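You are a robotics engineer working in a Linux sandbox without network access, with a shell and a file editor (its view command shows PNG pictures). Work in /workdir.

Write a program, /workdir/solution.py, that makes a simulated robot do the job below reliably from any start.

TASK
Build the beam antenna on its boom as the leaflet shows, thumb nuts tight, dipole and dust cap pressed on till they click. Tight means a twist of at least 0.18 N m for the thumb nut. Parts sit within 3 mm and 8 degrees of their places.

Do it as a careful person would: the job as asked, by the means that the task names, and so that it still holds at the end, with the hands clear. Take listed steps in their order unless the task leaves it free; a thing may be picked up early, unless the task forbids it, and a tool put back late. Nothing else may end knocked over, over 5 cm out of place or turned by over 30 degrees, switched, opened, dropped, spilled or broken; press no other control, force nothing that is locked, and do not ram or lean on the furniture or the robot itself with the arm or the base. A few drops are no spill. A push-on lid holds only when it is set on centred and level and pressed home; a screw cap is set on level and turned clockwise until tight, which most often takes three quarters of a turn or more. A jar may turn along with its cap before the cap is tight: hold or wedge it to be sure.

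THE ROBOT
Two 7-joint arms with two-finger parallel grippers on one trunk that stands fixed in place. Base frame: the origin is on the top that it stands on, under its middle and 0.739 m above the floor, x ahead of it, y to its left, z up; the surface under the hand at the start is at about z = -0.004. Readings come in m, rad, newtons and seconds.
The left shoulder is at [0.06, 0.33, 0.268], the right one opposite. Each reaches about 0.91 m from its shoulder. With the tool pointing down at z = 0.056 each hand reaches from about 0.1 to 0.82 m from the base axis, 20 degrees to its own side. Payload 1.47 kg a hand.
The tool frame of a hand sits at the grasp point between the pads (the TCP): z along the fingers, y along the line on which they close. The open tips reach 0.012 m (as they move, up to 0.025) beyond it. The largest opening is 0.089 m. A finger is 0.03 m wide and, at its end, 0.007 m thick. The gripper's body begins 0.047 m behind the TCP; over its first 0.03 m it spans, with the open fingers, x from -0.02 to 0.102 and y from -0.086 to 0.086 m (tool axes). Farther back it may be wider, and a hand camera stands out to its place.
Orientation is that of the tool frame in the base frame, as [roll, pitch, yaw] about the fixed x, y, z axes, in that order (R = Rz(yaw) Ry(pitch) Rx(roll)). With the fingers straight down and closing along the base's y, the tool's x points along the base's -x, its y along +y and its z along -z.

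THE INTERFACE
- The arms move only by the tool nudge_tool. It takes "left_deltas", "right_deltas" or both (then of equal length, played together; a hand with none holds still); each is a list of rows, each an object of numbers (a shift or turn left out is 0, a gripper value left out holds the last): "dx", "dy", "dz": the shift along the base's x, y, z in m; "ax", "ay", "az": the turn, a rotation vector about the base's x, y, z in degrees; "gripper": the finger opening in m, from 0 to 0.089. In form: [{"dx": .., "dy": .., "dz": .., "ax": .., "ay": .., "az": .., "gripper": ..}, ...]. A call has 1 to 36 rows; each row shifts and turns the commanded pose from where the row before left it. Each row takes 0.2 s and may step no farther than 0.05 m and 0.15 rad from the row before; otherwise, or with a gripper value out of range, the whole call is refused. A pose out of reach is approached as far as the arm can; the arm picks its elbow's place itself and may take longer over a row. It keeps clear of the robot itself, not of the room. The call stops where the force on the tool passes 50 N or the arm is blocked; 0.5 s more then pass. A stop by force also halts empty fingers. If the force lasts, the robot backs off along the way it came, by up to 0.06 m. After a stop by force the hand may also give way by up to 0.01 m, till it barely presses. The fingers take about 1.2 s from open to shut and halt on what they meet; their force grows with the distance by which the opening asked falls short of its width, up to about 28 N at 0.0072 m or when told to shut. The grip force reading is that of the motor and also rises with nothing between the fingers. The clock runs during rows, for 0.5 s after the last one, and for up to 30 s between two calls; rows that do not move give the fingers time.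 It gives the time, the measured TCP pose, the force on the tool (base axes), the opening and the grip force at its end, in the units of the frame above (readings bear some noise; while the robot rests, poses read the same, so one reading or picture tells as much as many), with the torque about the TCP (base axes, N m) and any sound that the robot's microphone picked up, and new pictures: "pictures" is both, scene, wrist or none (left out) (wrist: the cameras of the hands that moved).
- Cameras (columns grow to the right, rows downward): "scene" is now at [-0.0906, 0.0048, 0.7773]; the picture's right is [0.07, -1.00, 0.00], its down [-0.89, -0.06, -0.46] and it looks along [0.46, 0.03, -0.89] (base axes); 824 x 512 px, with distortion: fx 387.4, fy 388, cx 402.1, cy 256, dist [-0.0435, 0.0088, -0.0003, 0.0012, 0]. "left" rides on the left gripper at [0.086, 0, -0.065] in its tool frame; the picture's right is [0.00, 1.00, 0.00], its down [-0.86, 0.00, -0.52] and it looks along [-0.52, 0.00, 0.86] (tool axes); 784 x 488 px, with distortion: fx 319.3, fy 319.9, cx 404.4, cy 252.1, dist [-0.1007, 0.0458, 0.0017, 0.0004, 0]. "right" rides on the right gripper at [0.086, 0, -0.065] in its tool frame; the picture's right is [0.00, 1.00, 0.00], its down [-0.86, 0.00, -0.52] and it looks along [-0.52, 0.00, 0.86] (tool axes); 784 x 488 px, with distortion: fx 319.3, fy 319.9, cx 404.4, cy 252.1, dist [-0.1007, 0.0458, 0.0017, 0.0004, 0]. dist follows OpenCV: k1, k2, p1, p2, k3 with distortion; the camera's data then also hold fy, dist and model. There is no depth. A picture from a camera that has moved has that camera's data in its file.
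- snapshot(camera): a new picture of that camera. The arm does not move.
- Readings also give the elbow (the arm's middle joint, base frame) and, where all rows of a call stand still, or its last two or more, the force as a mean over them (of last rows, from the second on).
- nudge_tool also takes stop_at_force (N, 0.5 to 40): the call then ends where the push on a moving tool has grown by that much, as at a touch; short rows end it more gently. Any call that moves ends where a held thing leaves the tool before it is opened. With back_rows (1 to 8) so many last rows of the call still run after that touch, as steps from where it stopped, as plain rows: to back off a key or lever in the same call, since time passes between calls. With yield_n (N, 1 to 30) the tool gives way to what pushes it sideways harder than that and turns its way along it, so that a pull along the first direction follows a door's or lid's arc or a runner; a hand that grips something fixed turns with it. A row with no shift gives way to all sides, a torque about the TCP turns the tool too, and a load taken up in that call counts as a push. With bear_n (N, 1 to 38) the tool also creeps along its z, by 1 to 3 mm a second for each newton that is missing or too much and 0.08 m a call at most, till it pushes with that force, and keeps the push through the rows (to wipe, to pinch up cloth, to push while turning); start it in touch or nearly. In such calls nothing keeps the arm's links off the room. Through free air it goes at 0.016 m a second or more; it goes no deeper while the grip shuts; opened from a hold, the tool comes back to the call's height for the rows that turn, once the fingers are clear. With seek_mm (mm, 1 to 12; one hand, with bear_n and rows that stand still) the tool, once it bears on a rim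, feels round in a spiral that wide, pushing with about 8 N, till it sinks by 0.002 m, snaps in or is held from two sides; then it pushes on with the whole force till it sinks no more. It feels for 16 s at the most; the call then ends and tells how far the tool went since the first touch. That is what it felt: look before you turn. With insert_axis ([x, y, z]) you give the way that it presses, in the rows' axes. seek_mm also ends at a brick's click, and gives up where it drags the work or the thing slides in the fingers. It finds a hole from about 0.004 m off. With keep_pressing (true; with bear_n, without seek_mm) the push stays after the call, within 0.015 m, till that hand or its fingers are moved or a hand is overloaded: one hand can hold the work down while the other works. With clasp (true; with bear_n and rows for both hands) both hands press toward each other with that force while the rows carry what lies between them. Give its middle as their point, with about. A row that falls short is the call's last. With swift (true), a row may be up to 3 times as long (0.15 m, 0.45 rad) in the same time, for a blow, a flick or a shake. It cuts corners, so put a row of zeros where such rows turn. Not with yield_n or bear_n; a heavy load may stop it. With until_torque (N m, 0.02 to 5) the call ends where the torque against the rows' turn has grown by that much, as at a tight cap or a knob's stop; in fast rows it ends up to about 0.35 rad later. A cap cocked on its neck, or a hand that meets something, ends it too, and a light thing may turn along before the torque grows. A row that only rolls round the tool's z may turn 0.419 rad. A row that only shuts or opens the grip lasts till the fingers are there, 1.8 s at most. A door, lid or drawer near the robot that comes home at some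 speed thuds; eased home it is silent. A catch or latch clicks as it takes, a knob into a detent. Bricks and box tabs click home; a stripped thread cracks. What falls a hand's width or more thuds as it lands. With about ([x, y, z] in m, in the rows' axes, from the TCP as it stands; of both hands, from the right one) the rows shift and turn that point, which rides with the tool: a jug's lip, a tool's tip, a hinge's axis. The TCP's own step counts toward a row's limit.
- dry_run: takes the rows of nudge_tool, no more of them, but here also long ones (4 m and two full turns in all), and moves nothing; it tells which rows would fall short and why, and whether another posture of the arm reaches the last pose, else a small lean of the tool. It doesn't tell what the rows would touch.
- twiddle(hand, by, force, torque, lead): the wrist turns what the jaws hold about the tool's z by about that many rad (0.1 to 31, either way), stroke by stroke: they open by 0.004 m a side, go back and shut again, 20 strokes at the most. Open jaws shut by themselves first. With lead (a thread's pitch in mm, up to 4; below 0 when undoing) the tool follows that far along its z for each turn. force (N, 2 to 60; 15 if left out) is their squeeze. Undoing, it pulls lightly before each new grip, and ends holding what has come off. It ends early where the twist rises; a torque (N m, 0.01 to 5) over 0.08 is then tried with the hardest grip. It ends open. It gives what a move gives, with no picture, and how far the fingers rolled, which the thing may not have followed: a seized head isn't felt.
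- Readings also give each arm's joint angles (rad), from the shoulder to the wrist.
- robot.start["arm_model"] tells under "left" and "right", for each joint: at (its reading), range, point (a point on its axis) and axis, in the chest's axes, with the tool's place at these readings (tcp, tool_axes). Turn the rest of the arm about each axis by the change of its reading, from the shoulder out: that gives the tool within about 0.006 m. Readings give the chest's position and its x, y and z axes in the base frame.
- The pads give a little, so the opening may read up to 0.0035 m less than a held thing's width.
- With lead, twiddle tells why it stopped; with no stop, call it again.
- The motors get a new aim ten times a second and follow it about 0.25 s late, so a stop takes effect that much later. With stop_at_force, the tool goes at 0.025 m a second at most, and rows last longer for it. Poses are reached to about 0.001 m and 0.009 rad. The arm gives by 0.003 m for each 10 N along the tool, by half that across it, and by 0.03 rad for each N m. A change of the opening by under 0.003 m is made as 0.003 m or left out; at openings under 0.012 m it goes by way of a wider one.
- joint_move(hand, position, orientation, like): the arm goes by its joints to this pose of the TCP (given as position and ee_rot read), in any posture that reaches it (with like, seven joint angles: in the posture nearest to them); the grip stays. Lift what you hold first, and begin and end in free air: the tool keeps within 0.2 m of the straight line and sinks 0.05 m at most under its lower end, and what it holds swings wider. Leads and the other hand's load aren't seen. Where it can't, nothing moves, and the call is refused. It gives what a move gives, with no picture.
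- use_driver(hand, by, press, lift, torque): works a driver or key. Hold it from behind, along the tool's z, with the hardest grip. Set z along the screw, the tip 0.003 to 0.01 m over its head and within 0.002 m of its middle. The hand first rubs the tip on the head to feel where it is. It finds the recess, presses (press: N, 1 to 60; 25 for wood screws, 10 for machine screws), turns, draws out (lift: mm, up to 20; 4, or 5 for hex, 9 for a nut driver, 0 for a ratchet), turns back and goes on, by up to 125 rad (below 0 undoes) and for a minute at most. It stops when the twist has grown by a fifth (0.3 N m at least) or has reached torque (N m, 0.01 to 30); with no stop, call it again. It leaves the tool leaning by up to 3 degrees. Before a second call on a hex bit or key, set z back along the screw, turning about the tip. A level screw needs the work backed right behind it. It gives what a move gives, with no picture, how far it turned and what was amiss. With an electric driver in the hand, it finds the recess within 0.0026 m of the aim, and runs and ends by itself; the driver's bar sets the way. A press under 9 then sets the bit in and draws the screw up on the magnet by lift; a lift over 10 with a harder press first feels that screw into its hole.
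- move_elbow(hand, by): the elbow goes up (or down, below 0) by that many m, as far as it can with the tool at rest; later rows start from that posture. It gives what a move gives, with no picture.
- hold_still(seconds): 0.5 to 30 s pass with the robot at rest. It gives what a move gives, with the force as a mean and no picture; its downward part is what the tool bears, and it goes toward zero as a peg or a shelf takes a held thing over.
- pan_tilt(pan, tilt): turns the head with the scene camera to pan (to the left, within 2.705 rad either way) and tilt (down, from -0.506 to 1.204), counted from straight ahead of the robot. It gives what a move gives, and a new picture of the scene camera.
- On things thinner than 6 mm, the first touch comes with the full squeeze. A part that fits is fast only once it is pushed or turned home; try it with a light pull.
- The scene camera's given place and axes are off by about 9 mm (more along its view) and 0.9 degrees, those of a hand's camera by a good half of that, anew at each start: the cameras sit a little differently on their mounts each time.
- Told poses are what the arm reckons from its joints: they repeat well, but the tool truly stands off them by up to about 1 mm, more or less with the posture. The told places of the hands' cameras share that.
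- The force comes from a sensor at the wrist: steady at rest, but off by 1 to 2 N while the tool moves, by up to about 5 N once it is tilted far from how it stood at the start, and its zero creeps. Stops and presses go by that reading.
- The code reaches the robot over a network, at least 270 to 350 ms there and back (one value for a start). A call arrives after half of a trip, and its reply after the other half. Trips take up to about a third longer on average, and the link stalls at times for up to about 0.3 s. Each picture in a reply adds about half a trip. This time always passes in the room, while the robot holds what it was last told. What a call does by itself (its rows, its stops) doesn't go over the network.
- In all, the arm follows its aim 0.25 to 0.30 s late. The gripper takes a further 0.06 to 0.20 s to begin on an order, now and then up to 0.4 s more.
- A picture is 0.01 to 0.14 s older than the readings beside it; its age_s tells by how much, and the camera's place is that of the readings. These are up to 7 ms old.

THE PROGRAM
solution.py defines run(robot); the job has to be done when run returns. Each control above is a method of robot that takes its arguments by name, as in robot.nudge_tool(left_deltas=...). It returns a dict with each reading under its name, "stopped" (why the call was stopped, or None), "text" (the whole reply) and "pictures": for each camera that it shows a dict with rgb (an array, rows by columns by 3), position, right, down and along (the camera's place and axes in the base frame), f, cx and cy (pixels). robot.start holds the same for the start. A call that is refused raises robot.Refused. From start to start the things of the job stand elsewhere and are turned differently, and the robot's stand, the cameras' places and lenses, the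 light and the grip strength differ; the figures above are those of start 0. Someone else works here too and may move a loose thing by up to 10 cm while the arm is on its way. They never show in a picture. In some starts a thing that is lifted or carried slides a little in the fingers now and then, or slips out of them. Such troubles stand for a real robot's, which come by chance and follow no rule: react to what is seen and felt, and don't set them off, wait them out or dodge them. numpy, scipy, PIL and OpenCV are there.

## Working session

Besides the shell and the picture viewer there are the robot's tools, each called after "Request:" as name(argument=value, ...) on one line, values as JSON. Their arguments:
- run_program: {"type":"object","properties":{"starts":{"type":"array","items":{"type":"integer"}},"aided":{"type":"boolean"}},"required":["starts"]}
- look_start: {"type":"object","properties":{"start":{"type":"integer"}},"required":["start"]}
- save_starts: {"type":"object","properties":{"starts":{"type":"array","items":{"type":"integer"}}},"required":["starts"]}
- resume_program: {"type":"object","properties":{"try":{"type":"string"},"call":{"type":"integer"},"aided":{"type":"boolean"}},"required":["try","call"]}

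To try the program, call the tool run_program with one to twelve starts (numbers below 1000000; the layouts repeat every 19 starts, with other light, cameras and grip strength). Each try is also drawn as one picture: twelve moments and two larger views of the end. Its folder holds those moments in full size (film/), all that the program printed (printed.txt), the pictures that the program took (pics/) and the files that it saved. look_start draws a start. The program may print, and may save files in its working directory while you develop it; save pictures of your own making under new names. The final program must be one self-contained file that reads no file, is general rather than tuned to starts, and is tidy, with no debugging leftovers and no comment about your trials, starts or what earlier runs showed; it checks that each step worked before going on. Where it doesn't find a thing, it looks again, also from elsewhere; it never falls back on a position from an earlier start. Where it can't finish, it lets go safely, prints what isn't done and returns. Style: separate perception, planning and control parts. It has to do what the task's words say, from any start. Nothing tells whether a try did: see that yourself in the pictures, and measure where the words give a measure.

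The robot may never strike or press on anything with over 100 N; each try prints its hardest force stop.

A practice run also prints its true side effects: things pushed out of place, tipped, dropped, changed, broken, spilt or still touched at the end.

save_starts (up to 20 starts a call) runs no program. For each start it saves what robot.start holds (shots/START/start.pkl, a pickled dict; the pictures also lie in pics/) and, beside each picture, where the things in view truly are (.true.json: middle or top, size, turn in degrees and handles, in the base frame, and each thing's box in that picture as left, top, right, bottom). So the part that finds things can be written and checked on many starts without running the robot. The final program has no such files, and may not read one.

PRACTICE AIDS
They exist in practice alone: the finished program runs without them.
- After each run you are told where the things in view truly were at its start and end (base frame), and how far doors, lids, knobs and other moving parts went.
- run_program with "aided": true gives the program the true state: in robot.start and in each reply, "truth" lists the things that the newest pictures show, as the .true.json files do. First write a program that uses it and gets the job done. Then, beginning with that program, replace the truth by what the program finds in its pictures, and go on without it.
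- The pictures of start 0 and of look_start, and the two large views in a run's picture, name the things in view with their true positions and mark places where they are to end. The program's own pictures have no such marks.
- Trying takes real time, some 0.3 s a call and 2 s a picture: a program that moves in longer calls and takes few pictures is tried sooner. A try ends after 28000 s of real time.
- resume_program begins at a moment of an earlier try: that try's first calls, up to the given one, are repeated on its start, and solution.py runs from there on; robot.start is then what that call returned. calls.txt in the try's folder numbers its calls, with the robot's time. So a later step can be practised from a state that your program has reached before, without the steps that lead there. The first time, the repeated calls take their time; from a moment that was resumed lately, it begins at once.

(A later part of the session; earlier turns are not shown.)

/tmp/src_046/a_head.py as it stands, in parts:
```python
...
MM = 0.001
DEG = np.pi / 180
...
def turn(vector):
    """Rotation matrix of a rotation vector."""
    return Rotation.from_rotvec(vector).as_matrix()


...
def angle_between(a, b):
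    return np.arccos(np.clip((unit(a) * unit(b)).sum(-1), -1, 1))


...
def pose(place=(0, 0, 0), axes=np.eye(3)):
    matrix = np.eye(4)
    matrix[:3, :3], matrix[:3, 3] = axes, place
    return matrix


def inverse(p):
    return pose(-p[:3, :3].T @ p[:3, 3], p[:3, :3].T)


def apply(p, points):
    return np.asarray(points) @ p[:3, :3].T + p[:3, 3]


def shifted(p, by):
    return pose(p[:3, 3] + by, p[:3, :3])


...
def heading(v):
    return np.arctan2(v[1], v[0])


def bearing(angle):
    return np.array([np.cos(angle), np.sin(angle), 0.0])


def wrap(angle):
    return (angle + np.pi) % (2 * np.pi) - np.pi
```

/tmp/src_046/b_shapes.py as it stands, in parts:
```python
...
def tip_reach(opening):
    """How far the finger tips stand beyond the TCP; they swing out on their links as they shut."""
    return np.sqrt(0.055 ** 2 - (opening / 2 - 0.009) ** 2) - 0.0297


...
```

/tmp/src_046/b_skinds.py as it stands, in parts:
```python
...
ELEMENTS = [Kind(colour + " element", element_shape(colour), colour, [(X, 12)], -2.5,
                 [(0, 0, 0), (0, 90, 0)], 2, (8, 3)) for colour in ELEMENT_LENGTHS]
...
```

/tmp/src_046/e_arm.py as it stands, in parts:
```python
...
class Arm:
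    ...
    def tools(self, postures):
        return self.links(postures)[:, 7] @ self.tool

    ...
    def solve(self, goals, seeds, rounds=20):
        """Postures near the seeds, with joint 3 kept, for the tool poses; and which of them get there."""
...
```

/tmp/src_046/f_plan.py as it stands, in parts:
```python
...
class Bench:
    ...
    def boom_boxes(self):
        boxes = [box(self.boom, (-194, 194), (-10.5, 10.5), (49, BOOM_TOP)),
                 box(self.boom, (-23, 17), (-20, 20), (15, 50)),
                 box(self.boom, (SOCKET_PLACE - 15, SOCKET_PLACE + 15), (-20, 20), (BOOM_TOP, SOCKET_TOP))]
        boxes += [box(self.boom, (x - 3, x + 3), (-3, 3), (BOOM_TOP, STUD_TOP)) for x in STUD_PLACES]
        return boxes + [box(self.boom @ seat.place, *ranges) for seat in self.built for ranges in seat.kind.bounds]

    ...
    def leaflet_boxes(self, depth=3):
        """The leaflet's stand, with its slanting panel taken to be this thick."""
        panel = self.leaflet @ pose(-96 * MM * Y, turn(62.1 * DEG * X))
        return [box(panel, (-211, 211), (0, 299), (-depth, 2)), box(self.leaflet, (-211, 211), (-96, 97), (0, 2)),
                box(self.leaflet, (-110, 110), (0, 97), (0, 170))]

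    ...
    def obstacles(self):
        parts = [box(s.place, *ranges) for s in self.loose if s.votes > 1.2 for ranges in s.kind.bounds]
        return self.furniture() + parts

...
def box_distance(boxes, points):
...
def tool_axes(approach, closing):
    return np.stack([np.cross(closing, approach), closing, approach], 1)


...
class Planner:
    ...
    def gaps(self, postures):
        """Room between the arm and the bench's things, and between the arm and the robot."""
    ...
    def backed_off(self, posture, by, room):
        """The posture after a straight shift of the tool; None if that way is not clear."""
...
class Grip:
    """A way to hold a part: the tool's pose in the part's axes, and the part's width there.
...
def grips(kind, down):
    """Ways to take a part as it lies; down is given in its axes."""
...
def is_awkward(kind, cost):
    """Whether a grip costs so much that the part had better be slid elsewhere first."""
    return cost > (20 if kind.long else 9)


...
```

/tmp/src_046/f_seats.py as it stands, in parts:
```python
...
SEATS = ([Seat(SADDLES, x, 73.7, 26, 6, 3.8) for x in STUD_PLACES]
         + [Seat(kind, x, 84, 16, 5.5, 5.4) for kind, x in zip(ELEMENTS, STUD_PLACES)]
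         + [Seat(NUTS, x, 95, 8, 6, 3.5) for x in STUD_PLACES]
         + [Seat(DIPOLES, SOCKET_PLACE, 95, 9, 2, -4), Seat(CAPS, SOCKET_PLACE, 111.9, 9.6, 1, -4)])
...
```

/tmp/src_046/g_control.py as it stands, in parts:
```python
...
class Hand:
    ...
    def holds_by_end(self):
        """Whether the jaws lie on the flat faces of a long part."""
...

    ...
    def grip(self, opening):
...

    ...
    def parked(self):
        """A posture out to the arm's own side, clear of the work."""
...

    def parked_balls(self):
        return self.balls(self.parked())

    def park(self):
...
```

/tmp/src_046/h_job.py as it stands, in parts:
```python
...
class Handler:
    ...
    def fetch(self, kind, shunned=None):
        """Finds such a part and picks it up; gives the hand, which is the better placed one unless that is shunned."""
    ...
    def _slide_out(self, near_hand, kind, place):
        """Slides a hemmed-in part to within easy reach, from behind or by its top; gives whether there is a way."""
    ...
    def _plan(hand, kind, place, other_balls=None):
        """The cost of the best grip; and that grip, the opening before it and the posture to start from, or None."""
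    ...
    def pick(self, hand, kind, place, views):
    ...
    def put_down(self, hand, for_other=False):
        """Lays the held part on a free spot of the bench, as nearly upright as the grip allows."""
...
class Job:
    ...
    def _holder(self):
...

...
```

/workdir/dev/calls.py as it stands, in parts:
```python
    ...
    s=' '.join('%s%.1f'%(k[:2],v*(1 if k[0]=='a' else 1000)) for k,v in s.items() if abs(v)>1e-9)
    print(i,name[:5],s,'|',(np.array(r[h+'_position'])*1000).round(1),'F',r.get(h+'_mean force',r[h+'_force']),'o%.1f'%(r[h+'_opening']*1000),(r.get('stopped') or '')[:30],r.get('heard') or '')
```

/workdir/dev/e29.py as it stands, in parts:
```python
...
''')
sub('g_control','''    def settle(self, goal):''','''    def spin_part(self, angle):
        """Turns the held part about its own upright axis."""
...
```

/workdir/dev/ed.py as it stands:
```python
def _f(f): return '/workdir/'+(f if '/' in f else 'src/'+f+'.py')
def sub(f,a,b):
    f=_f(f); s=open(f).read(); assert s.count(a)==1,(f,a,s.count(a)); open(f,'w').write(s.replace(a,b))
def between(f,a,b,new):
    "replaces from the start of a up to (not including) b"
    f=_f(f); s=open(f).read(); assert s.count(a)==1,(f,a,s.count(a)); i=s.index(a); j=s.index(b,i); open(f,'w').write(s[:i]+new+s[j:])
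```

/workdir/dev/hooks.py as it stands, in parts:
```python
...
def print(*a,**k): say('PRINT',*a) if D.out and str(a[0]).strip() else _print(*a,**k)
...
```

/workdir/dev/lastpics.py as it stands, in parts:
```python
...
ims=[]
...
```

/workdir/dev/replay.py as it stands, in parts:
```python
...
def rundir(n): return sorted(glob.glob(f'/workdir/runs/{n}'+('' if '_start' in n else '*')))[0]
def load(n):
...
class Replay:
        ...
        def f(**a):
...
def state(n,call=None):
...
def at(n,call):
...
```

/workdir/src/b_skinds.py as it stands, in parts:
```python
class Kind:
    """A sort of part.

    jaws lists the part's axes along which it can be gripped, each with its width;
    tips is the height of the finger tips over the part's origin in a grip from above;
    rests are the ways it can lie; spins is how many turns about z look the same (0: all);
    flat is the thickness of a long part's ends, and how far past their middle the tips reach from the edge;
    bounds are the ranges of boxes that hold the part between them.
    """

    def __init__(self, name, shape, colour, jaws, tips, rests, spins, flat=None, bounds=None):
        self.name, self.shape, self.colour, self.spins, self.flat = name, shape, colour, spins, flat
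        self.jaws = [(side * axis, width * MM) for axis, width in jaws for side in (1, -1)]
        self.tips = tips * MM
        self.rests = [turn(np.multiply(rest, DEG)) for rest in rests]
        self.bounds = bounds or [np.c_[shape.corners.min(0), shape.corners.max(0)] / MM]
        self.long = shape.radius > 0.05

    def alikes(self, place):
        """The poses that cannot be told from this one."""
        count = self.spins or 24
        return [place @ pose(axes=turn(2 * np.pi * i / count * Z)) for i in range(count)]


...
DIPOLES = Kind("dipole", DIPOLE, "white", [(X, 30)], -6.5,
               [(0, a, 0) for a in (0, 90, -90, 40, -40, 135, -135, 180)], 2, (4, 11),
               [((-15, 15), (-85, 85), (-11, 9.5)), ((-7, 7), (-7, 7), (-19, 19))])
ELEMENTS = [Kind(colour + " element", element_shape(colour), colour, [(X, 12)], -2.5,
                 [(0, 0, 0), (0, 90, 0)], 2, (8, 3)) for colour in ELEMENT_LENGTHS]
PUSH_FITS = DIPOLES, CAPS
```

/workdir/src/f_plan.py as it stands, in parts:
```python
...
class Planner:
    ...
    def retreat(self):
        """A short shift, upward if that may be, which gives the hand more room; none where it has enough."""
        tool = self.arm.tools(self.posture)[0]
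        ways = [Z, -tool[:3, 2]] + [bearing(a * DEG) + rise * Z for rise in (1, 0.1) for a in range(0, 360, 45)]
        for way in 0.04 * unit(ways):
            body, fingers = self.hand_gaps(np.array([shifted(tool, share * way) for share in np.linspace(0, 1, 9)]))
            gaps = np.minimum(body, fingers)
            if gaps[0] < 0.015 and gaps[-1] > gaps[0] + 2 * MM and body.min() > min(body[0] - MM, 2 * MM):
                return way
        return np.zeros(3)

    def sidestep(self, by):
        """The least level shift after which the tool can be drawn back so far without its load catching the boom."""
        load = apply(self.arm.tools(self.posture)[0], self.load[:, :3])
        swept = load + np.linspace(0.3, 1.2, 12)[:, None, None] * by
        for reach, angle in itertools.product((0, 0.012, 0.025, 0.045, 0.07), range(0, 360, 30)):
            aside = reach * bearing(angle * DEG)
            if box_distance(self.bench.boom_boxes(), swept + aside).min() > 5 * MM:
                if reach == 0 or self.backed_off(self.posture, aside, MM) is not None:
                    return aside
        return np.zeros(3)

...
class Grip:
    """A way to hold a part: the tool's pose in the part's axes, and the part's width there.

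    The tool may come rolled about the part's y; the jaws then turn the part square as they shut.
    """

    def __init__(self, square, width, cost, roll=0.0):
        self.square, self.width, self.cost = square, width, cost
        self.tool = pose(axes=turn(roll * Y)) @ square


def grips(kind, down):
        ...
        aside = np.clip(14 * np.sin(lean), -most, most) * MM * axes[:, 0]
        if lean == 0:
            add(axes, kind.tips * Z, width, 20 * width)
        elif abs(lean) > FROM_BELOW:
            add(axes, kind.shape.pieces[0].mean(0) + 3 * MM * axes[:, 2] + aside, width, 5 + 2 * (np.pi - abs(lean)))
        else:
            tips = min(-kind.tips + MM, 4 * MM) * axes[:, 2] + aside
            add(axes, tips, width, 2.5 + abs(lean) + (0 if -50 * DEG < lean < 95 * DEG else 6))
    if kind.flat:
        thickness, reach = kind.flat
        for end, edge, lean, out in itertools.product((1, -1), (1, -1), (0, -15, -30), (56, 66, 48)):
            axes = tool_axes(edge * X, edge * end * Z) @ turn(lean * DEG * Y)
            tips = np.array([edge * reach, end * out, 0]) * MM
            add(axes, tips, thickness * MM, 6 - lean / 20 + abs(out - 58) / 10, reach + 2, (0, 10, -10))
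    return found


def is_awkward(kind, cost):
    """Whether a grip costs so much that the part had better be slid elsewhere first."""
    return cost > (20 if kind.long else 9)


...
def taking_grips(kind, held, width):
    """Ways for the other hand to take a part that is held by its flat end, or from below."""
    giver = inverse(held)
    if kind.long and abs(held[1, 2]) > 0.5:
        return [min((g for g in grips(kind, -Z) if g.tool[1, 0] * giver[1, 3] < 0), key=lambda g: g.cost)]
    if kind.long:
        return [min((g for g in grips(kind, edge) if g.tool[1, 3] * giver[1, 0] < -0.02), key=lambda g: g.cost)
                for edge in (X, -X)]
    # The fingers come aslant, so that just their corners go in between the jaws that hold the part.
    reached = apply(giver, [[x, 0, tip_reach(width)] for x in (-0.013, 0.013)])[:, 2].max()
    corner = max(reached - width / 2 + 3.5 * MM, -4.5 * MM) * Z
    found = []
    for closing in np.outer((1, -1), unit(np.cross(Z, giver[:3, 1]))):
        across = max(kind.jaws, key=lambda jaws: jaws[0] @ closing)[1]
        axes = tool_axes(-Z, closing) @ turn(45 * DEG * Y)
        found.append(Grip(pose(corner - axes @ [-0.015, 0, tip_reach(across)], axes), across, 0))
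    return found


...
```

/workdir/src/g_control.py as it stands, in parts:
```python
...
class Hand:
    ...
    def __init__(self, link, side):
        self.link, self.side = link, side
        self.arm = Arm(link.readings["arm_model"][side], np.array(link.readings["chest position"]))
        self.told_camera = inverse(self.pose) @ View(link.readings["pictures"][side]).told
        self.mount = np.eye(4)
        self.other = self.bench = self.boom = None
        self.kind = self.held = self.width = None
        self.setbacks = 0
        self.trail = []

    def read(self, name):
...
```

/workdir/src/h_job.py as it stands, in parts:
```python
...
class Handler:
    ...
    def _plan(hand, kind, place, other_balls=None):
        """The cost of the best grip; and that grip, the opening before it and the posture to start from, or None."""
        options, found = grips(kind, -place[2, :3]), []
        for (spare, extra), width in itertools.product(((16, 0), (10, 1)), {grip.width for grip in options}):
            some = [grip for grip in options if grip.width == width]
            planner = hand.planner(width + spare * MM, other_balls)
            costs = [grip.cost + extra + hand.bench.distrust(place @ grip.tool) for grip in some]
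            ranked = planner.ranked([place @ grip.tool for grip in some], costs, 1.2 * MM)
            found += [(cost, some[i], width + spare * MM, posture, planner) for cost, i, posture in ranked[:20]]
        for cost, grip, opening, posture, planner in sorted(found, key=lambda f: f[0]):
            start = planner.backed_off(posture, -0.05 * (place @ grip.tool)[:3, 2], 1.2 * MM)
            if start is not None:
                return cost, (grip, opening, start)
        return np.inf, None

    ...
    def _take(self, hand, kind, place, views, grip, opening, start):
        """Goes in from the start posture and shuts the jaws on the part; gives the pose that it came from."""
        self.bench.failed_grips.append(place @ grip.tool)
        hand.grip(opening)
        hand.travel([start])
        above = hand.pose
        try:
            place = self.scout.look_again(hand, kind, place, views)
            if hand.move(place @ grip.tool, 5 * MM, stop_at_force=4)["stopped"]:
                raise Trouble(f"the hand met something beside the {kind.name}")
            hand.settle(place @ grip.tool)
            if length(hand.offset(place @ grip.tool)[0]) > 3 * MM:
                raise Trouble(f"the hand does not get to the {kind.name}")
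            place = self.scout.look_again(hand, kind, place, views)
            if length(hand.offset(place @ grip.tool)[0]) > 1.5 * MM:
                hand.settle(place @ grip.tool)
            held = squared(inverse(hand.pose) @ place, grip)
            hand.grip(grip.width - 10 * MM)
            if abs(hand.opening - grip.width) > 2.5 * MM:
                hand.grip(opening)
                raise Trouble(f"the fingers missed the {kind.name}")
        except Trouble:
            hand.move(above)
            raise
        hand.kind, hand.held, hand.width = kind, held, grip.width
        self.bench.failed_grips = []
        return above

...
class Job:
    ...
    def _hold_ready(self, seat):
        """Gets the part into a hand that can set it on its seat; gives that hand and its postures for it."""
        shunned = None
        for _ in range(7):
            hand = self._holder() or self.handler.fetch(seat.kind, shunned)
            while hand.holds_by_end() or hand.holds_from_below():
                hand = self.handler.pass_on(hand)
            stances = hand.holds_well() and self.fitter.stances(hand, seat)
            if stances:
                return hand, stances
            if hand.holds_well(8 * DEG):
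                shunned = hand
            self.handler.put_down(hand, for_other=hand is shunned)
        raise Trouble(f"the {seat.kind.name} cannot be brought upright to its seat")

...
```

View /workdir/runs/046_start225/film.png

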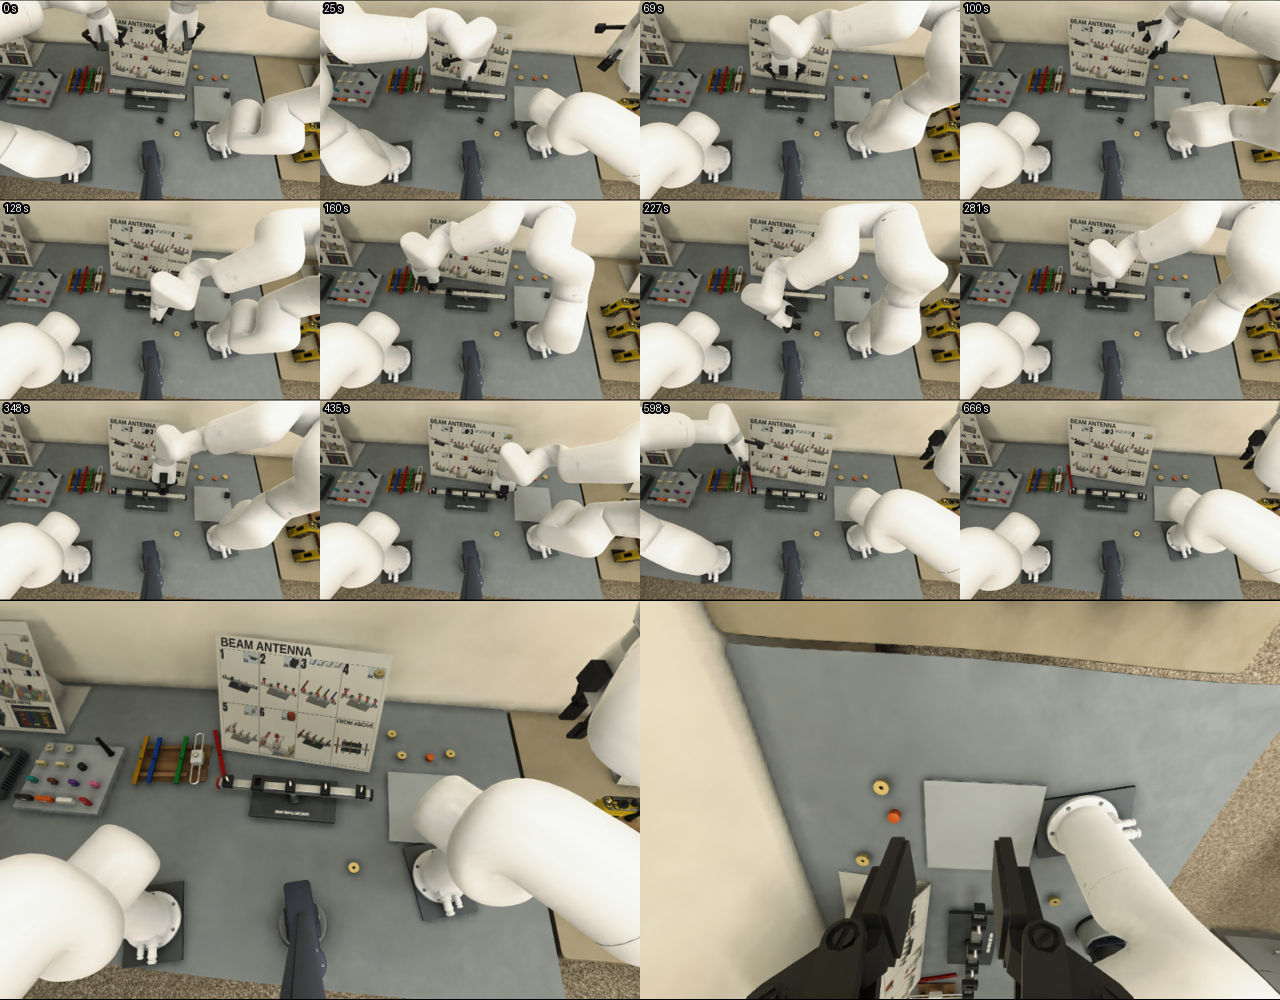

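```bash
cd /workdir; python3 dev/lastpics.py 046_start225 323 364; sed -n 270,330p runs/046_start225/calls.txt | cut -c1-200
```

```text
270 458.0 s snapshot
271 462.7 s nudge_tool
272 466.4 s joint_move
273 467.9 s hold_still
274 468.2 s snapshot
275 471.6 s nudge_tool
276 472.9 s hold_still
277 473.2 s snapshot
278 475.0 s nudge_tool
279 476.1 s nudge_tool
280 479.0 s nudge_tool
281 480.4 s hold_still
282 480.7 s snapshot
283 482.8 s joint_move
284 484.7 s hold_still
285 486.1 s nudge_tool
286 487.3 s nudge_tool
287 488.3 s nudge_tool
288 489.8 s hold_still
289 490.2 s snapshot
290 492.5 s nudge_tool
291 494.4 s joint_move
292 495.8 s hold_still
293 496.2 s snapshot
294 499.4 s joint_move
295 500.7 s hold_still
296 501.1 s snapshot
297 503.9 s joint_move
298 505.2 s hold_still
299 505.6 s snapshot
300 509.5 s joint_move
301 510.8 s hold_still
302 511.1 s snapshot
303 515.7 s hold_still
304 516.9 s nudge_tool
305 518.0 s nudge_tool
306 519.3 s hold_still
307 519.6 s snapshot
308 521.6 s joint_move
309 523.0 s hold_still
310 523.4 s snapshot
311 526.7 s joint_move
312 528.1 s hold_still
313 528.4 s snapshot
314 530.9 s joint_move
315 532.3 s hold_still
316 532.6 s snapshot
317 534.3 s joint_move
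318 537.3 s joint_move
319 538.7 s hold_still
320 539.0 s snapshot
321 543.7 s hold_still
322 544.8 s nudge_tool
323 545.9 s nudge_tool
324 547.3 s hold_still
325 547.6 s snapshot
326 549.5 s joint_move
327 550.9 s hold_still
328 551.3 s snapshot
329 555.6 s joint_move
330 557.0 s hold_still
```

View /tmp/m.png

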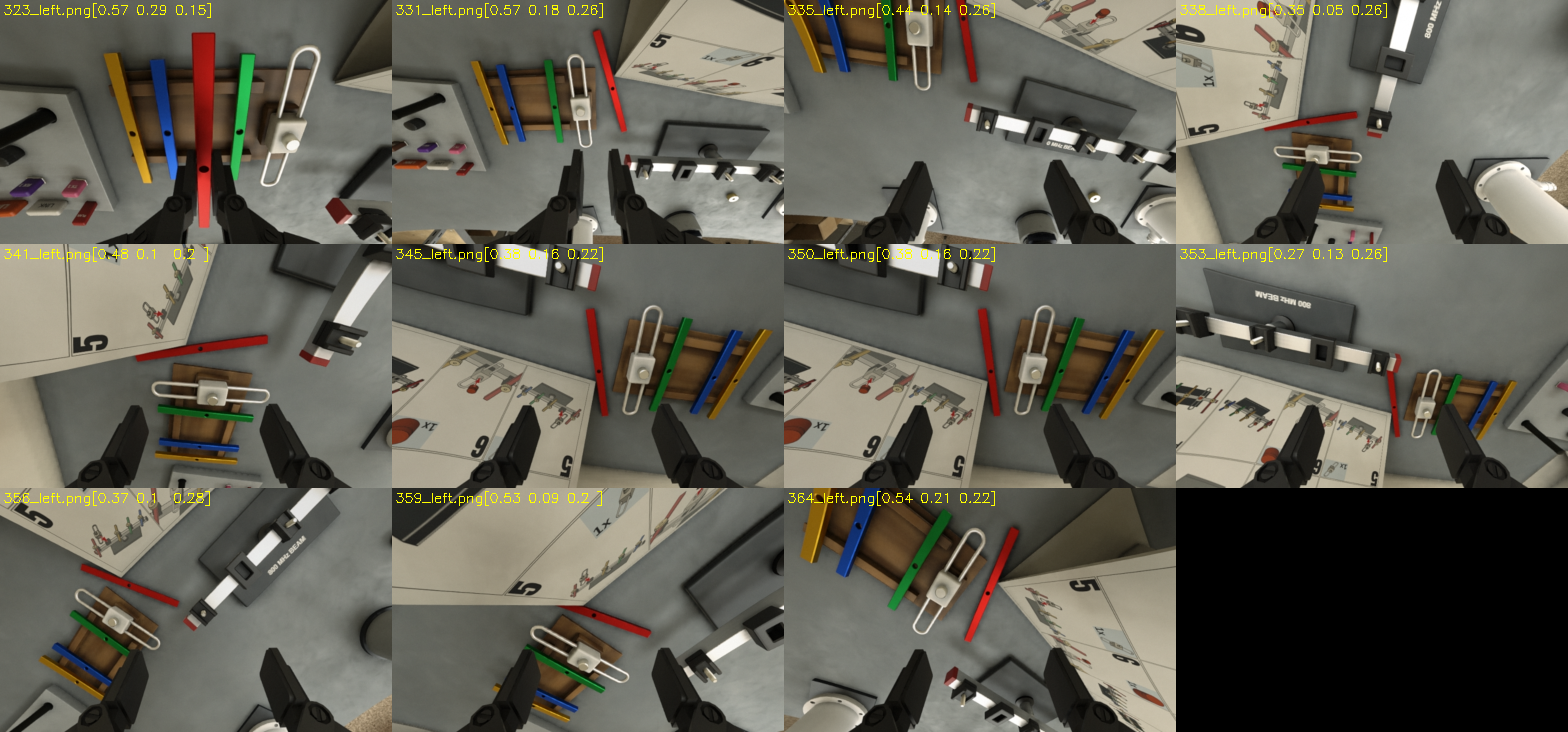

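```bash
cd /workdir/dev; cat t_drops2.py; echo ------; cat t_loop.py; echo -----; cat t_drops.py | head -40
```

```text
from t_re import *
for d in sorted(glob.glob('/workdir/runs/02*')+glob.glob('/workdir/runs/03[0-3]*')):
    n=os.path.basename(d)
    if not os.path.exists(d+'/rec.pkl') or not glob.glob(d+'/state*'): continue
    try: B=state(n)[1]['boom']; R=recs(n)
    except Exception as e: continue
    last=None
    for r in R:
        if r[1]=='identify':
            p=apply(inverse(B),r[5][:3,3])/MM
            if abs(p[0])<215 and abs(p[1])<110 and (last is None or length(p-last)>15): print(n,r[0],r[2].name,p.round()); last=p
------
from pushsim import *
import sys
def loop(j,kind,place):
    H=j.handler; b=j.scout.bench; log=''
    for k in range(8):
        b.loose=[]
        for h in j.hands: h.setbacks=k
        hand=min(j.hands,key=lambda h:length(h.arm.shoulder-place[:3,3]))
        c=min(H._plan(h,kind,place,h.other.parked_balls())[0] for h in j.hands)
        if not is_awkward(kind,c): return True,k,log
        out=[]
        H._shove=lambda hand,tool,start,shift,on_top: out.append((shifted(place,shift) if on_top else shoved(kind,place,shifted(tool,np.random.normal(0,.7*MM,3)),shift,0.3),shift,on_top)) or shift
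        if not H._slide_out(hand,kind,place): return c<np.inf,k,log+' none c%.0f'%c
        R=b.boom[:3,:3].T; log+=' %s%s>%s'%('T'*out[0][2],(R@out[0][1]/MM).round()[:2].astype(int),(R@(out[0][0]-place)[:3,3]/MM).round()[:2].astype(int)); place=out[0][0]
    return False,8,log
def cases(seed,count):
    rng=np.random.default_rng(seed); names=[os.path.basename(d) for d in sorted(glob.glob('/workdir/runs/031_*')+glob.glob('/workdir/runs/033_*'))]
    while count:
        n=rng.choice(names); sts=sorted(int(f.split('state')[-1][:-4]) for f in glob.glob(rundir(n)+'/state*.pkl'))
        k=rng.choice([0,1,2,3,3,8,9,10,11,13,13]); kind=SEATS[k].kind; j=at(n,sts[k]); b=j.scout.bench; b.loose=[]; b.failed_grips=[]
        for h in j.hands: j.link.readings[h.side+'_joint angles']=h.parked(); h.setbacks=0
        for _ in range(10):
            x,y=rng.uniform(-215,215),rng.uniform(-100,100); onfoot=-108<x<102 and abs(y)<55
            p=b.boom@pose([x*MM,y*MM,-kind.shape.corners[:,2].min()+15*onfoot*MM],turn(rng.uniform(0,6)*Z))
            if box_distance(b.furniture(),apply(p,kind.shape.samples)+MM*Z).min()<0: continue
            yield_=not j.handler._within_easy_reach(kind,p); cases.n+=1
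            if yield_: count-=1; yield n,j,kind,p,(round(x),round(y),k); break
cases.n=0
if __name__=='__main__':
    R=[]
    for n,j,kind,p,xy in cases(int(sys.argv[1]),int(sys.argv[2])):
        t=time.time(); r=loop(j,kind,p); R.append(r[:2]); print(n,kind.name,xy,*r,'%.0fs'%(time.time()-t),flush=True)
    print(np.mean(R,0),'of',cases.n)
-----
from replay import *
import re
for f in sorted(glob.glob('/workdir/runs/0*/trace.txt')):
    n=f.split('/')[-2]
    if int(n[:3])<int(sys.argv[1]): continue
    lines=open(f).read().split('\n'); L=None
    for k,l in enumerate(lines):
        if re.search('PRINT.*(left the tool|slipped out)',l):
            L=L or load(n); c=int(l.split()[0])
            tk=[x for x in lines[:k] if ' take ' in x][-1]; side=tk.split()[3]; c0=int(tk.split()[0])
            name=' '.join([x for x in lines[:k] if '## build' in x or 'identify' in x][-1].replace('## ','').split()[3:5])
            g=[i for i in range(c0+2,c) if L[i][0]=='nudge_tool' and 'gripper' in (L[i][1].get(side+'_deltas') or [{}])[0]][0]
            w=L[g][2][side+'_opening']
            d=next((i for i in range(g,c+1) if not isinstance(L[i][2],str) and L[i][2].get(side+'_opening',1)<w-.003),c-1)
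            B=state(n,c)[1]['boom']; r=L[d][2]
            nxt=[x for x in lines[k:] if 'identify' in x and float(x.split(']')[1].split()[0])>.48][:1]
            pos=nxt and (apply(inverse(B),np.array(nxt[0].split('[')[1].split('|')[0].split(),float)*MM)/MM).round()
            print(n,c,name,tk.split('grip')[1][:14],L[d][0],'%.0fs'%(r['time_s']-L[g][2]['time_s']),(apply(inverse(B),r[side+'_position'])/MM).round(),'->',pos,nxt and nxt[0].split('tilt')[-1])
```

```bash
cd /workdir/dev; cat > t_long.py <<'E'
from replay import *
lib.say=lambda *a:None
def settle(b,kind,base,under):
    """lowest pose over pitch"""
    boxes=b.obstacles(); best=None
    for pitch in range(-44,45,2):
        p=pose(base[0],turn(base[1]*Z)@turn(pitch*DEG*X)@base[2]); pts=apply(p,kind.shape.samples)
        z0=b.level-apply(p,kind.shape.corners)[:,2].min()
        zs=z0+np.arange(0,0.13 if not under else 0.03,MM)
        ok=box_distance(boxes,pts+zs[:,None,None]*Z).min(1)>-0.3*MM
        if under: k=np.argmax(ok) if ok.any() else None
        else: k=(np.flatnonzero(~ok).max()+1 if (~ok).any() else 0); k=None if k>=len(zs) else k
        if k is not None and (best is None or zs[k]<best[0]): best=zs[k],shifted(p,zs[k]*Z),pitch
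    return best
def cases(seed,count):
    rng=np.random.default_rng(seed); names=[os.path.basename(d) for d in sorted(glob.glob('/workdir/runs/031_*')+glob.glob('/workdir/runs/045_*'))]
    while count:
        n=rng.choice(names); sts=sorted(int(f.split('state')[-1][:-4]) for f in glob.glob(rundir(n)+'/state*.pkl'))
        k=rng.choice([4,5,6,7,12]); kind=SEATS[k].kind; j=at(n,sts[k]); b=j.scout.bench; b.failed_grips=[]
        b.rack=state(n,sts[k+1])[1]['rack']
        S=[s for s in b.loose if s.kind is kind]
        if not S: continue
        src=max(S,key=lambda s:s.votes).place; b.loose=[s for s in b.loose if s.kind is not kind]
        for h in j.hands: j.link.readings[h.side+'_joint angles']=h.parked(); h.setbacks=0
        for _ in range(4):
            a=rng.uniform(0.1,1); xy=(1-a)*src[:3,3]+a*(b.boom@SEATS[k].place)[:3,3]+rng.normal(size=3)*0.03; xy[2]=0
            rest=kind.rests[rng.choice([0,0,1])] if kind in ELEMENTS else kind.rests[rng.choice([1,2,3,4,5,6])]
            s=settle(b,kind,(xy,heading(b.boom[:3,0])+rng.normal()*0.5,rest),rng.random()<0.3)
            if s is None or abs(s[2])>36 or box_distance(b.leaflet_boxes(130)[:1],s[1][None,:3,3])[0]<0.012: continue
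            count-=1; yield n,j,kind,s[1],k,s[2]
            if not count: return
def outcome(j,kind,p):
    H=j.handler; c=min(H._plan(h,kind,p,h.other.parked_balls())[0] for h in j.hands)
    if not is_awkward(kind,c): return 'grip %.1f'%c
    H._shove=lambda hand,tool,start,shift,on_top: shift
    loose=list(j.scout.bench.loose)
    r=H._slide_out(j.hands[0],kind,p); j.scout.bench.loose=loose
    return 'slide' if r else 'NONE %.0f'%c
if __name__=='__main__':
    C=[]
    for n,j,kind,p,k,pitch in cases(int(sys.argv[1]),int(sys.argv[2])):
        t=time.time(); r=outcome(j,kind,p); b=j.scout.bench
        print(n,k,(apply(inverse(b.boom),p[:3,3])/MM).round(),'pitch',pitch,'up %.1f'%p[2,2],r,'%.0fs'%(time.time()-t),flush=True)
E
(timeout 500 python3 t_long.py 0 110 > /tmp/l0.txt & timeout 500 python3 t_long.py 1 110 > /tmp/l1.txt; wait) 2>&1 | tail; cat /tmp/l0.txt /tmp/l1.txt > /tmp/long_before.txt; wc -l /tmp/long_before.txt; grep -v grip /tmp/long_before.txt
```

```text
220 /tmp/long_before.txt
045_start220 7 [ 42. -15.  19.] pitch 0 up 1.0 NONE inf 2s
045_start216 5 [-246.   -4.    4.] pitch 0 up 1.0 slide 1s
031_start93 6 [-17. -25.  78.] pitch 36 up 0.8 NONE inf 0s
031_start93 6 [-237.  -75.    4.] pitch 0 up 1.0 slide 1s
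031_start93 6 [101.   3.  74.] pitch -6 up 1.0 slide 2s
031_start84 6 [-46.  32.  19.] pitch 0 up 1.0 slide 1s
045_start217 6 [31. 58. 45.] pitch -32 up 0.0 slide 3s
045_start217 6 [-185.   16.   79.] pitch 14 up 1.0 slide 13s
031_start93 7 [ 55. -62.  40.] pitch 28 up 0.9 slide 8s
031_start79 4 [-219.   -1.    4.] pitch 0 up 1.0 slide 1s
031_start80 5 [-36. -12.  71.] pitch 36 up 0.8 slide 11s
031_start92 12 [-93.  22.  31.] pitch -6 up 0.8 slide 8s
045_start213 6 [-36.  27.  19.] pitch 0 up 1.0 NONE inf 13s
045_start213 6 [-132.   19.    4.] pitch 0 up 1.0 NONE inf 0s
031_start80 6 [-210.  -55.   32.] pitch 20 up 0.9 slide 1s
031_start80 6 [-30. -52.  46.] pitch 32 up 0.8 slide 5s
045_start217 6 [-242.   32.    4.] pitch 0 up 1.0 slide 1s
045_start536 6 [44. 10. 73.] pitch -32 up 0.8 slide 2s
045_start217 7 [-261.   -7.   33.] pitch -22 up 0.9 slide 4s
045_start217 7 [-271.   -2.    4.] pitch 0 up 1.0 NONE inf 7s
031_start107 5 [-226.  -66.    4.] pitch 0 up 1.0 slide 1s
045_start217 4 [-196.   15.   68.] pitch 6 up 1.0 slide 1s
031_start92 7 [-202.   67.    4.] pitch 0 up 1.0 NONE inf 4s
031_start92 7 [-129.   77.   36.] pitch 26 up 0.9 slide 1s
031_start76 4 [-192.   -6.   75.] pitch 20 up 0.9 slide 2s
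031_start107 6 [-194.  -10.   73.] pitch 4 up 1.0 slide 2s
031_start107 6 [-150.    6.    4.] pitch 0 up 1.0 NONE inf 7s
031_start106 6 [-216.   37.    4.] pitch 0 up 1.0 slide 2s
045_start222 5 [-134.   50.    6.] pitch 0 up 0.0 NONE inf 1s
031_start94 4 [-190.   16.   67.] pitch 4 up 1.0 NONE inf 0s
045_start216 7 [-258.   30.   31.] pitch 22 up 0.9 slide 4s
045_start216 7 [-290.   74.   24.] pitch 0 up 1.0 slide 3s
031_start107 5 [-330.  -24.   28.] pitch -8 up 1.0 slide 7s
031_start107 5 [-293.  -62.   31.] pitch 20 up 0.9 slide 3s
045_start217 6 [-99.  37.  19.] pitch 0 up 1.0 slide 3s
045_start219 7 [-153.  -77.    4.] pitch 0 up 1.0 slide 3s
045_start217 7 [-162.   34.   13.] pitch 6 up 1.0 NONE inf 0s
045_start217 7 [-98.  13.  19.] pitch 0 up 1.0 NONE inf 10s
045_start215 5 [-322.  -79.   15.] pitch -2 up 1.0 NONE inf 0s
045_start215 5 [-121.  -24.   18.] pitch 10 up 1.0 NONE inf 5s
045_start215 5 [-224.  -53.    4.] pitch 0 up 1.0 slide 2s
031_start94 5 [-34. -24.  46.] pitch -20 up 0.9 slide 5s
031_start94 5 [-212.  -18.    4.] pitch 0 up 1.0 slide 1s
045_start215 4 [-254.   -8.    4.] pitch 0 up 1.0 NONE inf 0s
045_start217 5 [-361.   71.    4.] pitch 0 up 1.0 NONE inf 0s
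045_start221 5 [-271.  -33.   38.] pitch -2 up 1.0 slide 1s
045_start221 5 [-29.   3.  74.] pitch 0 up 1.0 slide 3s
045_start536 6 [-73.  52.  28.] pitch 4 up 0.0 slide 1s
031_start106 7 [-40.  57.  44.] pitch -34 up 0.8 slide 6s
031_start106 7 [-18.  13.  90.] pitch 12 up 1.0 NONE inf 0s
031_start80 5 [-283.  -36.   24.] pitch 0 up 1.0 NONE inf 0s
045_start214 5 [-188.   55.   43.] pitch -30 up 0.9 slide 1s
045_start214 5 [-88.  -6.  19.] pitch 0 up 1.0 slide 5s
031_start80 7 [-74. -24.  19.] pitch 0 up 1.0 slide 5s
045_start220 5 [-160.    8.    8.] pitch 2 up 0.0 NONE inf 3s
031_start79 7 [-132.  -48.   46.] pitch 36 up 0.8 slide 3s
031_start76 5 [-252.   53.   38.] pitch 4 up 1.0 slide 9s
045_start217 6 [-42.  59.  45.] pitch -32 up 0.8 slide 3s
045_start536 4 [-238.  -28.   36.] pitch 2 up 1.0 slide 3s
045_start218 5 [ 44. -18.  19.] pitch 0 up 1.0 slide 5s
045_start220 4 [-217.   12.    4.] pitch 0 up 1.0 slide 1s
045_start212 4 [-292.  -74.   26.] pitch 12 up 1.0 NONE inf 0s
045_start536 6 [-80. -37.  19.] pitch 0 up 1.0 slide 5s
```

```bash
cd /workdir/dev; cat > /tmp/e.py <<'E'
import sys; sys.path.insert(0,'/workdir/dev')
from ed import *
sub('b_skinds',"""    flat is the thickness of a long part's ends, and how far past their middle the tips reach from the edge;""",
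"""    ends are the width and thickness of a long part's ends, and how far past their middle tips reach from the edge;""")
sub('b_skinds',"spins, flat=None, bounds=None","spins, ends=None, bounds=None")
sub('b_skinds',"self.spins, self.flat = name, shape, colour, spins, flat","self.spins, self.ends = name, shape, colour, spins, ends")
sub('b_skinds',"2, (4, 11),","2, (25, 4, 11),")
sub('b_skinds',"2, (8, 3))","2, (12, 8, 3))")
sub('f_plan','''    The tool may come rolled about the part's y; the jaws then turn the part square as they shut.
    """

    def __init__(self, square, width, cost, roll=0.0):
        self.square, self.width, self.cost = square, width, cost
''','''    The tool may come rolled about the part's y; the jaws then turn the part square as they shut.
    A makeshift grip only serves to carry the part to where it can be taken properly.
    """

    def __init__(self, square, width, cost, roll=0.0, makeshift=False):
        self.square, self.width, self.cost, self.makeshift = square, width, cost, makeshift
''')
sub('f_plan','''    if kind.flat:
        thickness, reach = kind.flat
''','''    if kind.long:
        _, thickness, reach = kind.ends
''')
sub('f_plan','''def is_awkward(kind, cost):''','''def makeshift_grips(kind, down):
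    """Ways to take a long part far from its middle, if need be with just the fingers' corners."""
    width, thickness, reach = np.multiply(kind.ends, MM)
    sections = [(side * Z, X, width, -kind.tips) for side in (1, -1)] + [(side * X, Z, thickness, reach) for side in (1, -1)]
    outs = np.outer((1, -1), np.linspace(0.04, kind.shape.radius - 0.014, 3)).ravel()
    found = []
    for (inward, closing, across, depth), out, flip, lean, roll in itertools.product(
            sections, outs, (1, -1), np.arange(-48, 49, 12) * DEG, np.array([0, 12, -12]) * DEG):
        axes = tool_axes(inward, flip * closing) @ turn(lean * Y)
        aside = -np.clip(30 * MM * (axes[:, 0] @ inward), -14 * MM, 14 * MM) * axes[1, 0]
        tips = (out + aside) * Y + (depth - 14 * MM * abs(np.sin(lean)) - 10 * MM * abs(roll)) * inward
        slant = angle_between(turn(roll * Y) @ axes[:, 2], down)
        if slant < 62 * DEG:
            cost = 10 + 20 * abs(out) + 2 * abs(lean) + 10 * abs(roll) + slant
            found.append(Grip(pose(tips - tip_reach(across) * axes[:, 2], axes), across, cost, roll, True))
    return found


def is_awkward(kind, cost):''')
sub('f_plan','''        load = apply(self.arm.tools(self.posture)[0], self.load[:, :3])
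        swept = load + np.linspace(0.3, 1.2, 12)[:, None, None] * by
        for reach, angle in itertools.product((0, 0.012, 0.025, 0.045, 0.07), range(0, 360, 30)):
            aside = reach * bearing(angle * DEG)
            if box_distance(self.bench.boom_boxes(), swept + aside).min() > 5 * MM:
                if reach == 0 or self.backed_off(self.posture, aside, MM) is not None:
                    return aside
''','''        tool = self.arm.tools(self.posture)[0]
        swept = apply(tool, self.load[:, :3]) + np.linspace(0.3, 1.2, 12)[:, None, None] * by
        room = min(MM, 1.5 * self.gaps(self.posture)[0][0] - MM)
        for reach, angle in itertools.product((0, 0.012, 0.025, 0.045, 0.07, 0.1, 0.13, 0.17), range(0, 360, 15)):
            aside = reach * bearing(heading(tool[:3, 1]) + angle * DEG)
            if box_distance(self.bench.boom_boxes(), swept + aside).min() > 5 * MM:
                if reach == 0 or self.backed_off(self.posture, aside, room) is not None:
                    return aside
''')
sub('h_job','''        options, found = grips(kind, -place[2, :3]), []
''','''        down, found = -place[2, :3], []
        options = grips(kind, down) + (makeshift_grips(kind, down) if kind.long else [])
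''')
sub('h_job','''        hand.kind, hand.held, hand.width = kind, held, grip.width
''','''        hand.kind, hand.held, hand.width, hand.makeshift = kind, held, grip.width, grip.makeshift
''')
sub('g_control','''        self.kind = self.held = self.width = None
        self.setbacks = 0
''','''        self.kind = self.held = self.width = None
        self.makeshift = False
        self.setbacks = 0
''')
sub('h_job','''            hand = self._holder() or self.handler.fetch(seat.kind, shunned)
''','''            hand = self._holder() or self.handler.fetch(seat.kind, shunned)
            if hand.makeshift:
                self.handler.put_down(hand)
                continue
''')
E
python3 /tmp/e.py; cat > t_long2.py <<'E'
from t_long import *
class Sim:
    """kinematic stand-in for the robot"""
    class Refused(Exception): pass
    def __init__(s,j): s.j=j; s.worst=9; s.log=[]
    def put(s,h,q):
        t=h.arm.tools(q)[0]; return {h.side+'_joint angles':q,h.side+'_position':t[:3,3],h.side+'_ee_rot':Rotation.from_matrix(t[:3,:3]).as_euler('xyz'),'stopped':None,'text':'',h.side+'_force':[0,0,0],h.side+'_mean force':[0,0,0]}
    def hand(s,side): return s.j.hands[side=='right']
    def joint_move(s,hand,like,**k): return s.put(s.hand(hand),np.array(like))
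    def hold_still(s,**k): return {'stopped':None,'text':''}
    def nudge_tool(s,left_deltas=None,right_deltas=None,**k):
        h=s.hand('left' if left_deltas else 'right'); q=h.posture; t=h.arm.tools(q)[0]; out={}
        for r in left_deltas or right_deltas:
            t=pose(t[:3,3]+[r.get(a,0) for a in('dx','dy','dz')],turn(np.array([r.get(a,0) for a in('ax','ay','az')])*DEG)@t[:3,:3]); q=h.arm.solve(t,q,6)[0][0]
            if 'gripper' in r: out[h.side+'_opening']=max(r['gripper'],s.width) if r['gripper']<h.opening else r['gripper']
            if h.kind: s.worst=min(s.worst,box_distance(h.bench.boom_boxes()+h.bench.leaflet_boxes(),apply(t@h.held,h.kind.shape.samples)).min())
        return {**s.put(h,q),**out}
def full(j,kind,p):
    H=j.handler; R=j.link.robot=Sim(j)
    for h in j.hands: j.link.readings.update(R.put(h,h.parked())); h.trail=[]
    plans=[(*H._plan(h,kind,p),h) for h in j.hands]; c,plan,h=min(plans,key=lambda x:x[0])
    if is_awkward(kind,c): return outcome(j,kind,p)
    R.width=plan[0].width; j.scout.look_again=lambda hand,kind,place,views: place; H.inspect=lambda *a:None
    tag='%s %.1f'%('makeshift' if plan[0].makeshift else 'grip',c)
    try:
        H.pick(h,kind,p,[]); tag+=' picked'
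        if plan[0].makeshift or not h.holds_by_end(): H.put_down(h)
        else: h.park()
    except Trouble as e: return tag+' TROUBLE %s worst %.1f'%(e,R.worst/MM)
    return tag+(' HIT %.1f'%(R.worst/MM) if R.worst<-1.5*MM else ' ok')
if __name__=='__main__':
    for i,(n,j,kind,p,k,pitch) in enumerate(cases(int(sys.argv[1]),int(sys.argv[2]))):
        if len(sys.argv)>3 and str(i) not in sys.argv[3:]: continue
        t=time.time(); r=full(j,kind,p); b=j.scout.bench
        print(sys.argv[1],i,n,k,(apply(inverse(b.boom),p[:3,3])/MM).round(),'yaw %.0f'%(wrap(2*(heading(p[:3,1])-heading(b.boom[:3,1])))/2/DEG),'pitch',pitch,'up %.1f'%p[2,2],r,'%.0fs'%(time.time()-t),flush=True)
E
(timeout 560 python3 t_long2.py 0 110 > /tmp/l0.txt & timeout 560 python3 t_long2.py 1 110 > /tmp/l1.txt; wait) 2>&1 | tail; cat /tmp/l0.txt /tmp/l1.txt > /tmp/long_after.txt; wc -l /tmp/long_after.txt; grep -c "makeshift.* ok" /tmp/long_after.txt;  grep -v " ok " /tmp/long_after.txt
```

```text
220 /tmp/long_after.txt
44
0 0 045_start220 7 [ 42. -15.  19.] yaw 30 pitch 0 up 1.0 NONE inf 8s
0 10 031_start92 6 [-78.  20.  21.] yaw 18 pitch 0 up 0.0 grip 8.4 picked HIT -10.1 2s
0 21 031_start84 6 [-46.  32.  19.] yaw -55 pitch 0 up 1.0 makeshift 13.7 picked TROUBLE the right arm has no clear way worst 7.0 5s
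0 22 031_start84 6 [-70. -17.  89.] yaw -13 pitch -28 up 0.0 grip 6.7 picked HIT -4.7 18s
0 33 031_start93 7 [-48. -82.  29.] yaw 22 pitch 20 up 0.9 grip 4.1 picked HIT -2.7 3s
0 38 031_start90 12 [-114.  -18.   97.] yaw 34 pitch -24 up 0.7 grip 2.4 picked HIT -6.0 5s
0 49 031_start92 12 [-93.  22.  31.] yaw -28 pitch -6 up 0.8 makeshift 14.0 picked HIT -9.6 23s
0 56 045_start213 6 [-36.  27.  19.] yaw -2 pitch 0 up 1.0 slide 5s
0 57 045_start213 6 [-132.   19.    4.] yaw 12 pitch 0 up 1.0 NONE inf 1s
0 77 045_start217 7 [-271.   -2.    4.] yaw -1 pitch 0 up 1.0 NONE inf 20s
0 79 045_start215 12 [-154.   39.   78.] yaw -49 pitch -6 up 0.8 grip 10.4 picked HIT -3.9 2s
0 86 045_start217 4 [-196.   15.   68.] yaw 10 pitch 6 up 1.0 makeshift 11.0 picked HIT -4.8 1s
0 90 045_start219 12 [-182.  -97.   18.] yaw 16 pitch 6 up -0.7 grip 10.8 picked TROUBLE the right arm has no clear way worst -8.2 8s
0 91 031_start92 7 [-202.   67.    4.] yaw -42 pitch 0 up 1.0 slide 3s
0 100 031_start107 6 [-150.    6.    4.] yaw -18 pitch 0 up 1.0 slide 6s
0 107 031_start93 12 [-79.   2.  85.] yaw -35 pitch 0 up 0.0 grip 6.4 picked HIT -4.9 2s
1 4 045_start222 5 [-134.   50.    6.] yaw 1 pitch 0 up 0.0 NONE inf 8s
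1 5 045_start222 5 [-85.  51.  19.] yaw 21 pitch 0 up 1.0 grip 0.9 picked HIT -9.2 2s
1 12 045_start216 7 [-290.   74.   24.] yaw -19 pitch 0 up 1.0 slide 8s
1 16 045_start217 6 [-99.  37.  19.] yaw 12 pitch 0 up 1.0 makeshift 13.7 picked HIT -8.3 2s
1 19 045_start219 7 [-153.  -77.    4.] yaw -1 pitch 0 up 1.0 makeshift 12.0 picked TROUBLE the left arm has no clear way worst 7.0 5s
1 24 045_start217 7 [-98.  13.  19.] yaw -7 pitch 0 up 1.0 makeshift 14.5 picked HIT -9.3 3s
1 28 045_start215 5 [-121.  -24.   18.] yaw -21 pitch 10 up 1.0 makeshift 15.2 picked HIT -8.8 6s
1 49 045_start536 6 [-73.  52.  28.] yaw 11 pitch 4 up 0.0 makeshift 11.2 picked HIT -8.2 2s
1 69 045_start220 5 [-160.    8.    8.] yaw -41 pitch 2 up 0.0 makeshift 14.0 picked TROUBLE the right arm has no clear way worst 1.4 10s
1 71 045_start220 5 [-53.  58.  19.] yaw -1 pitch -4 up 1.0 grip 0.7 picked HIT -10.3 2s
1 87 045_start216 12 [-130.   19.   22.] yaw -50 pitch 8 up 0.0 grip 7.7 picked HIT -10.4 2s
1 97 045_start220 4 [-186.   27.    6.] yaw 29 pitch 0 up 0.0 grip 6.3 picked HIT -8.1 2s
1 102 045_start218 12 [-103.  -28.   68.] yaw 45 pitch 22 up 0.7 grip 10.1 picked HIT -7.0 2s
1 103 045_start218 12 [-111.   17.   28.] yaw -11 pitch 10 up 0.0 grip 7.4 TROUBLE the right arm has no clear way worst 347.5 23s
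1 107 045_start536 6 [-80. -37.  19.] yaw -25 pitch 0 up 1.0 makeshift 13.1 TROUBLE the right arm has no clear way worst 422.7 28s
1 108 045_start221 12 [-161.  -39.   94.] yaw -40 pitch -16 up 0.7 grip 4.2 picked HIT -2.1 3s
```

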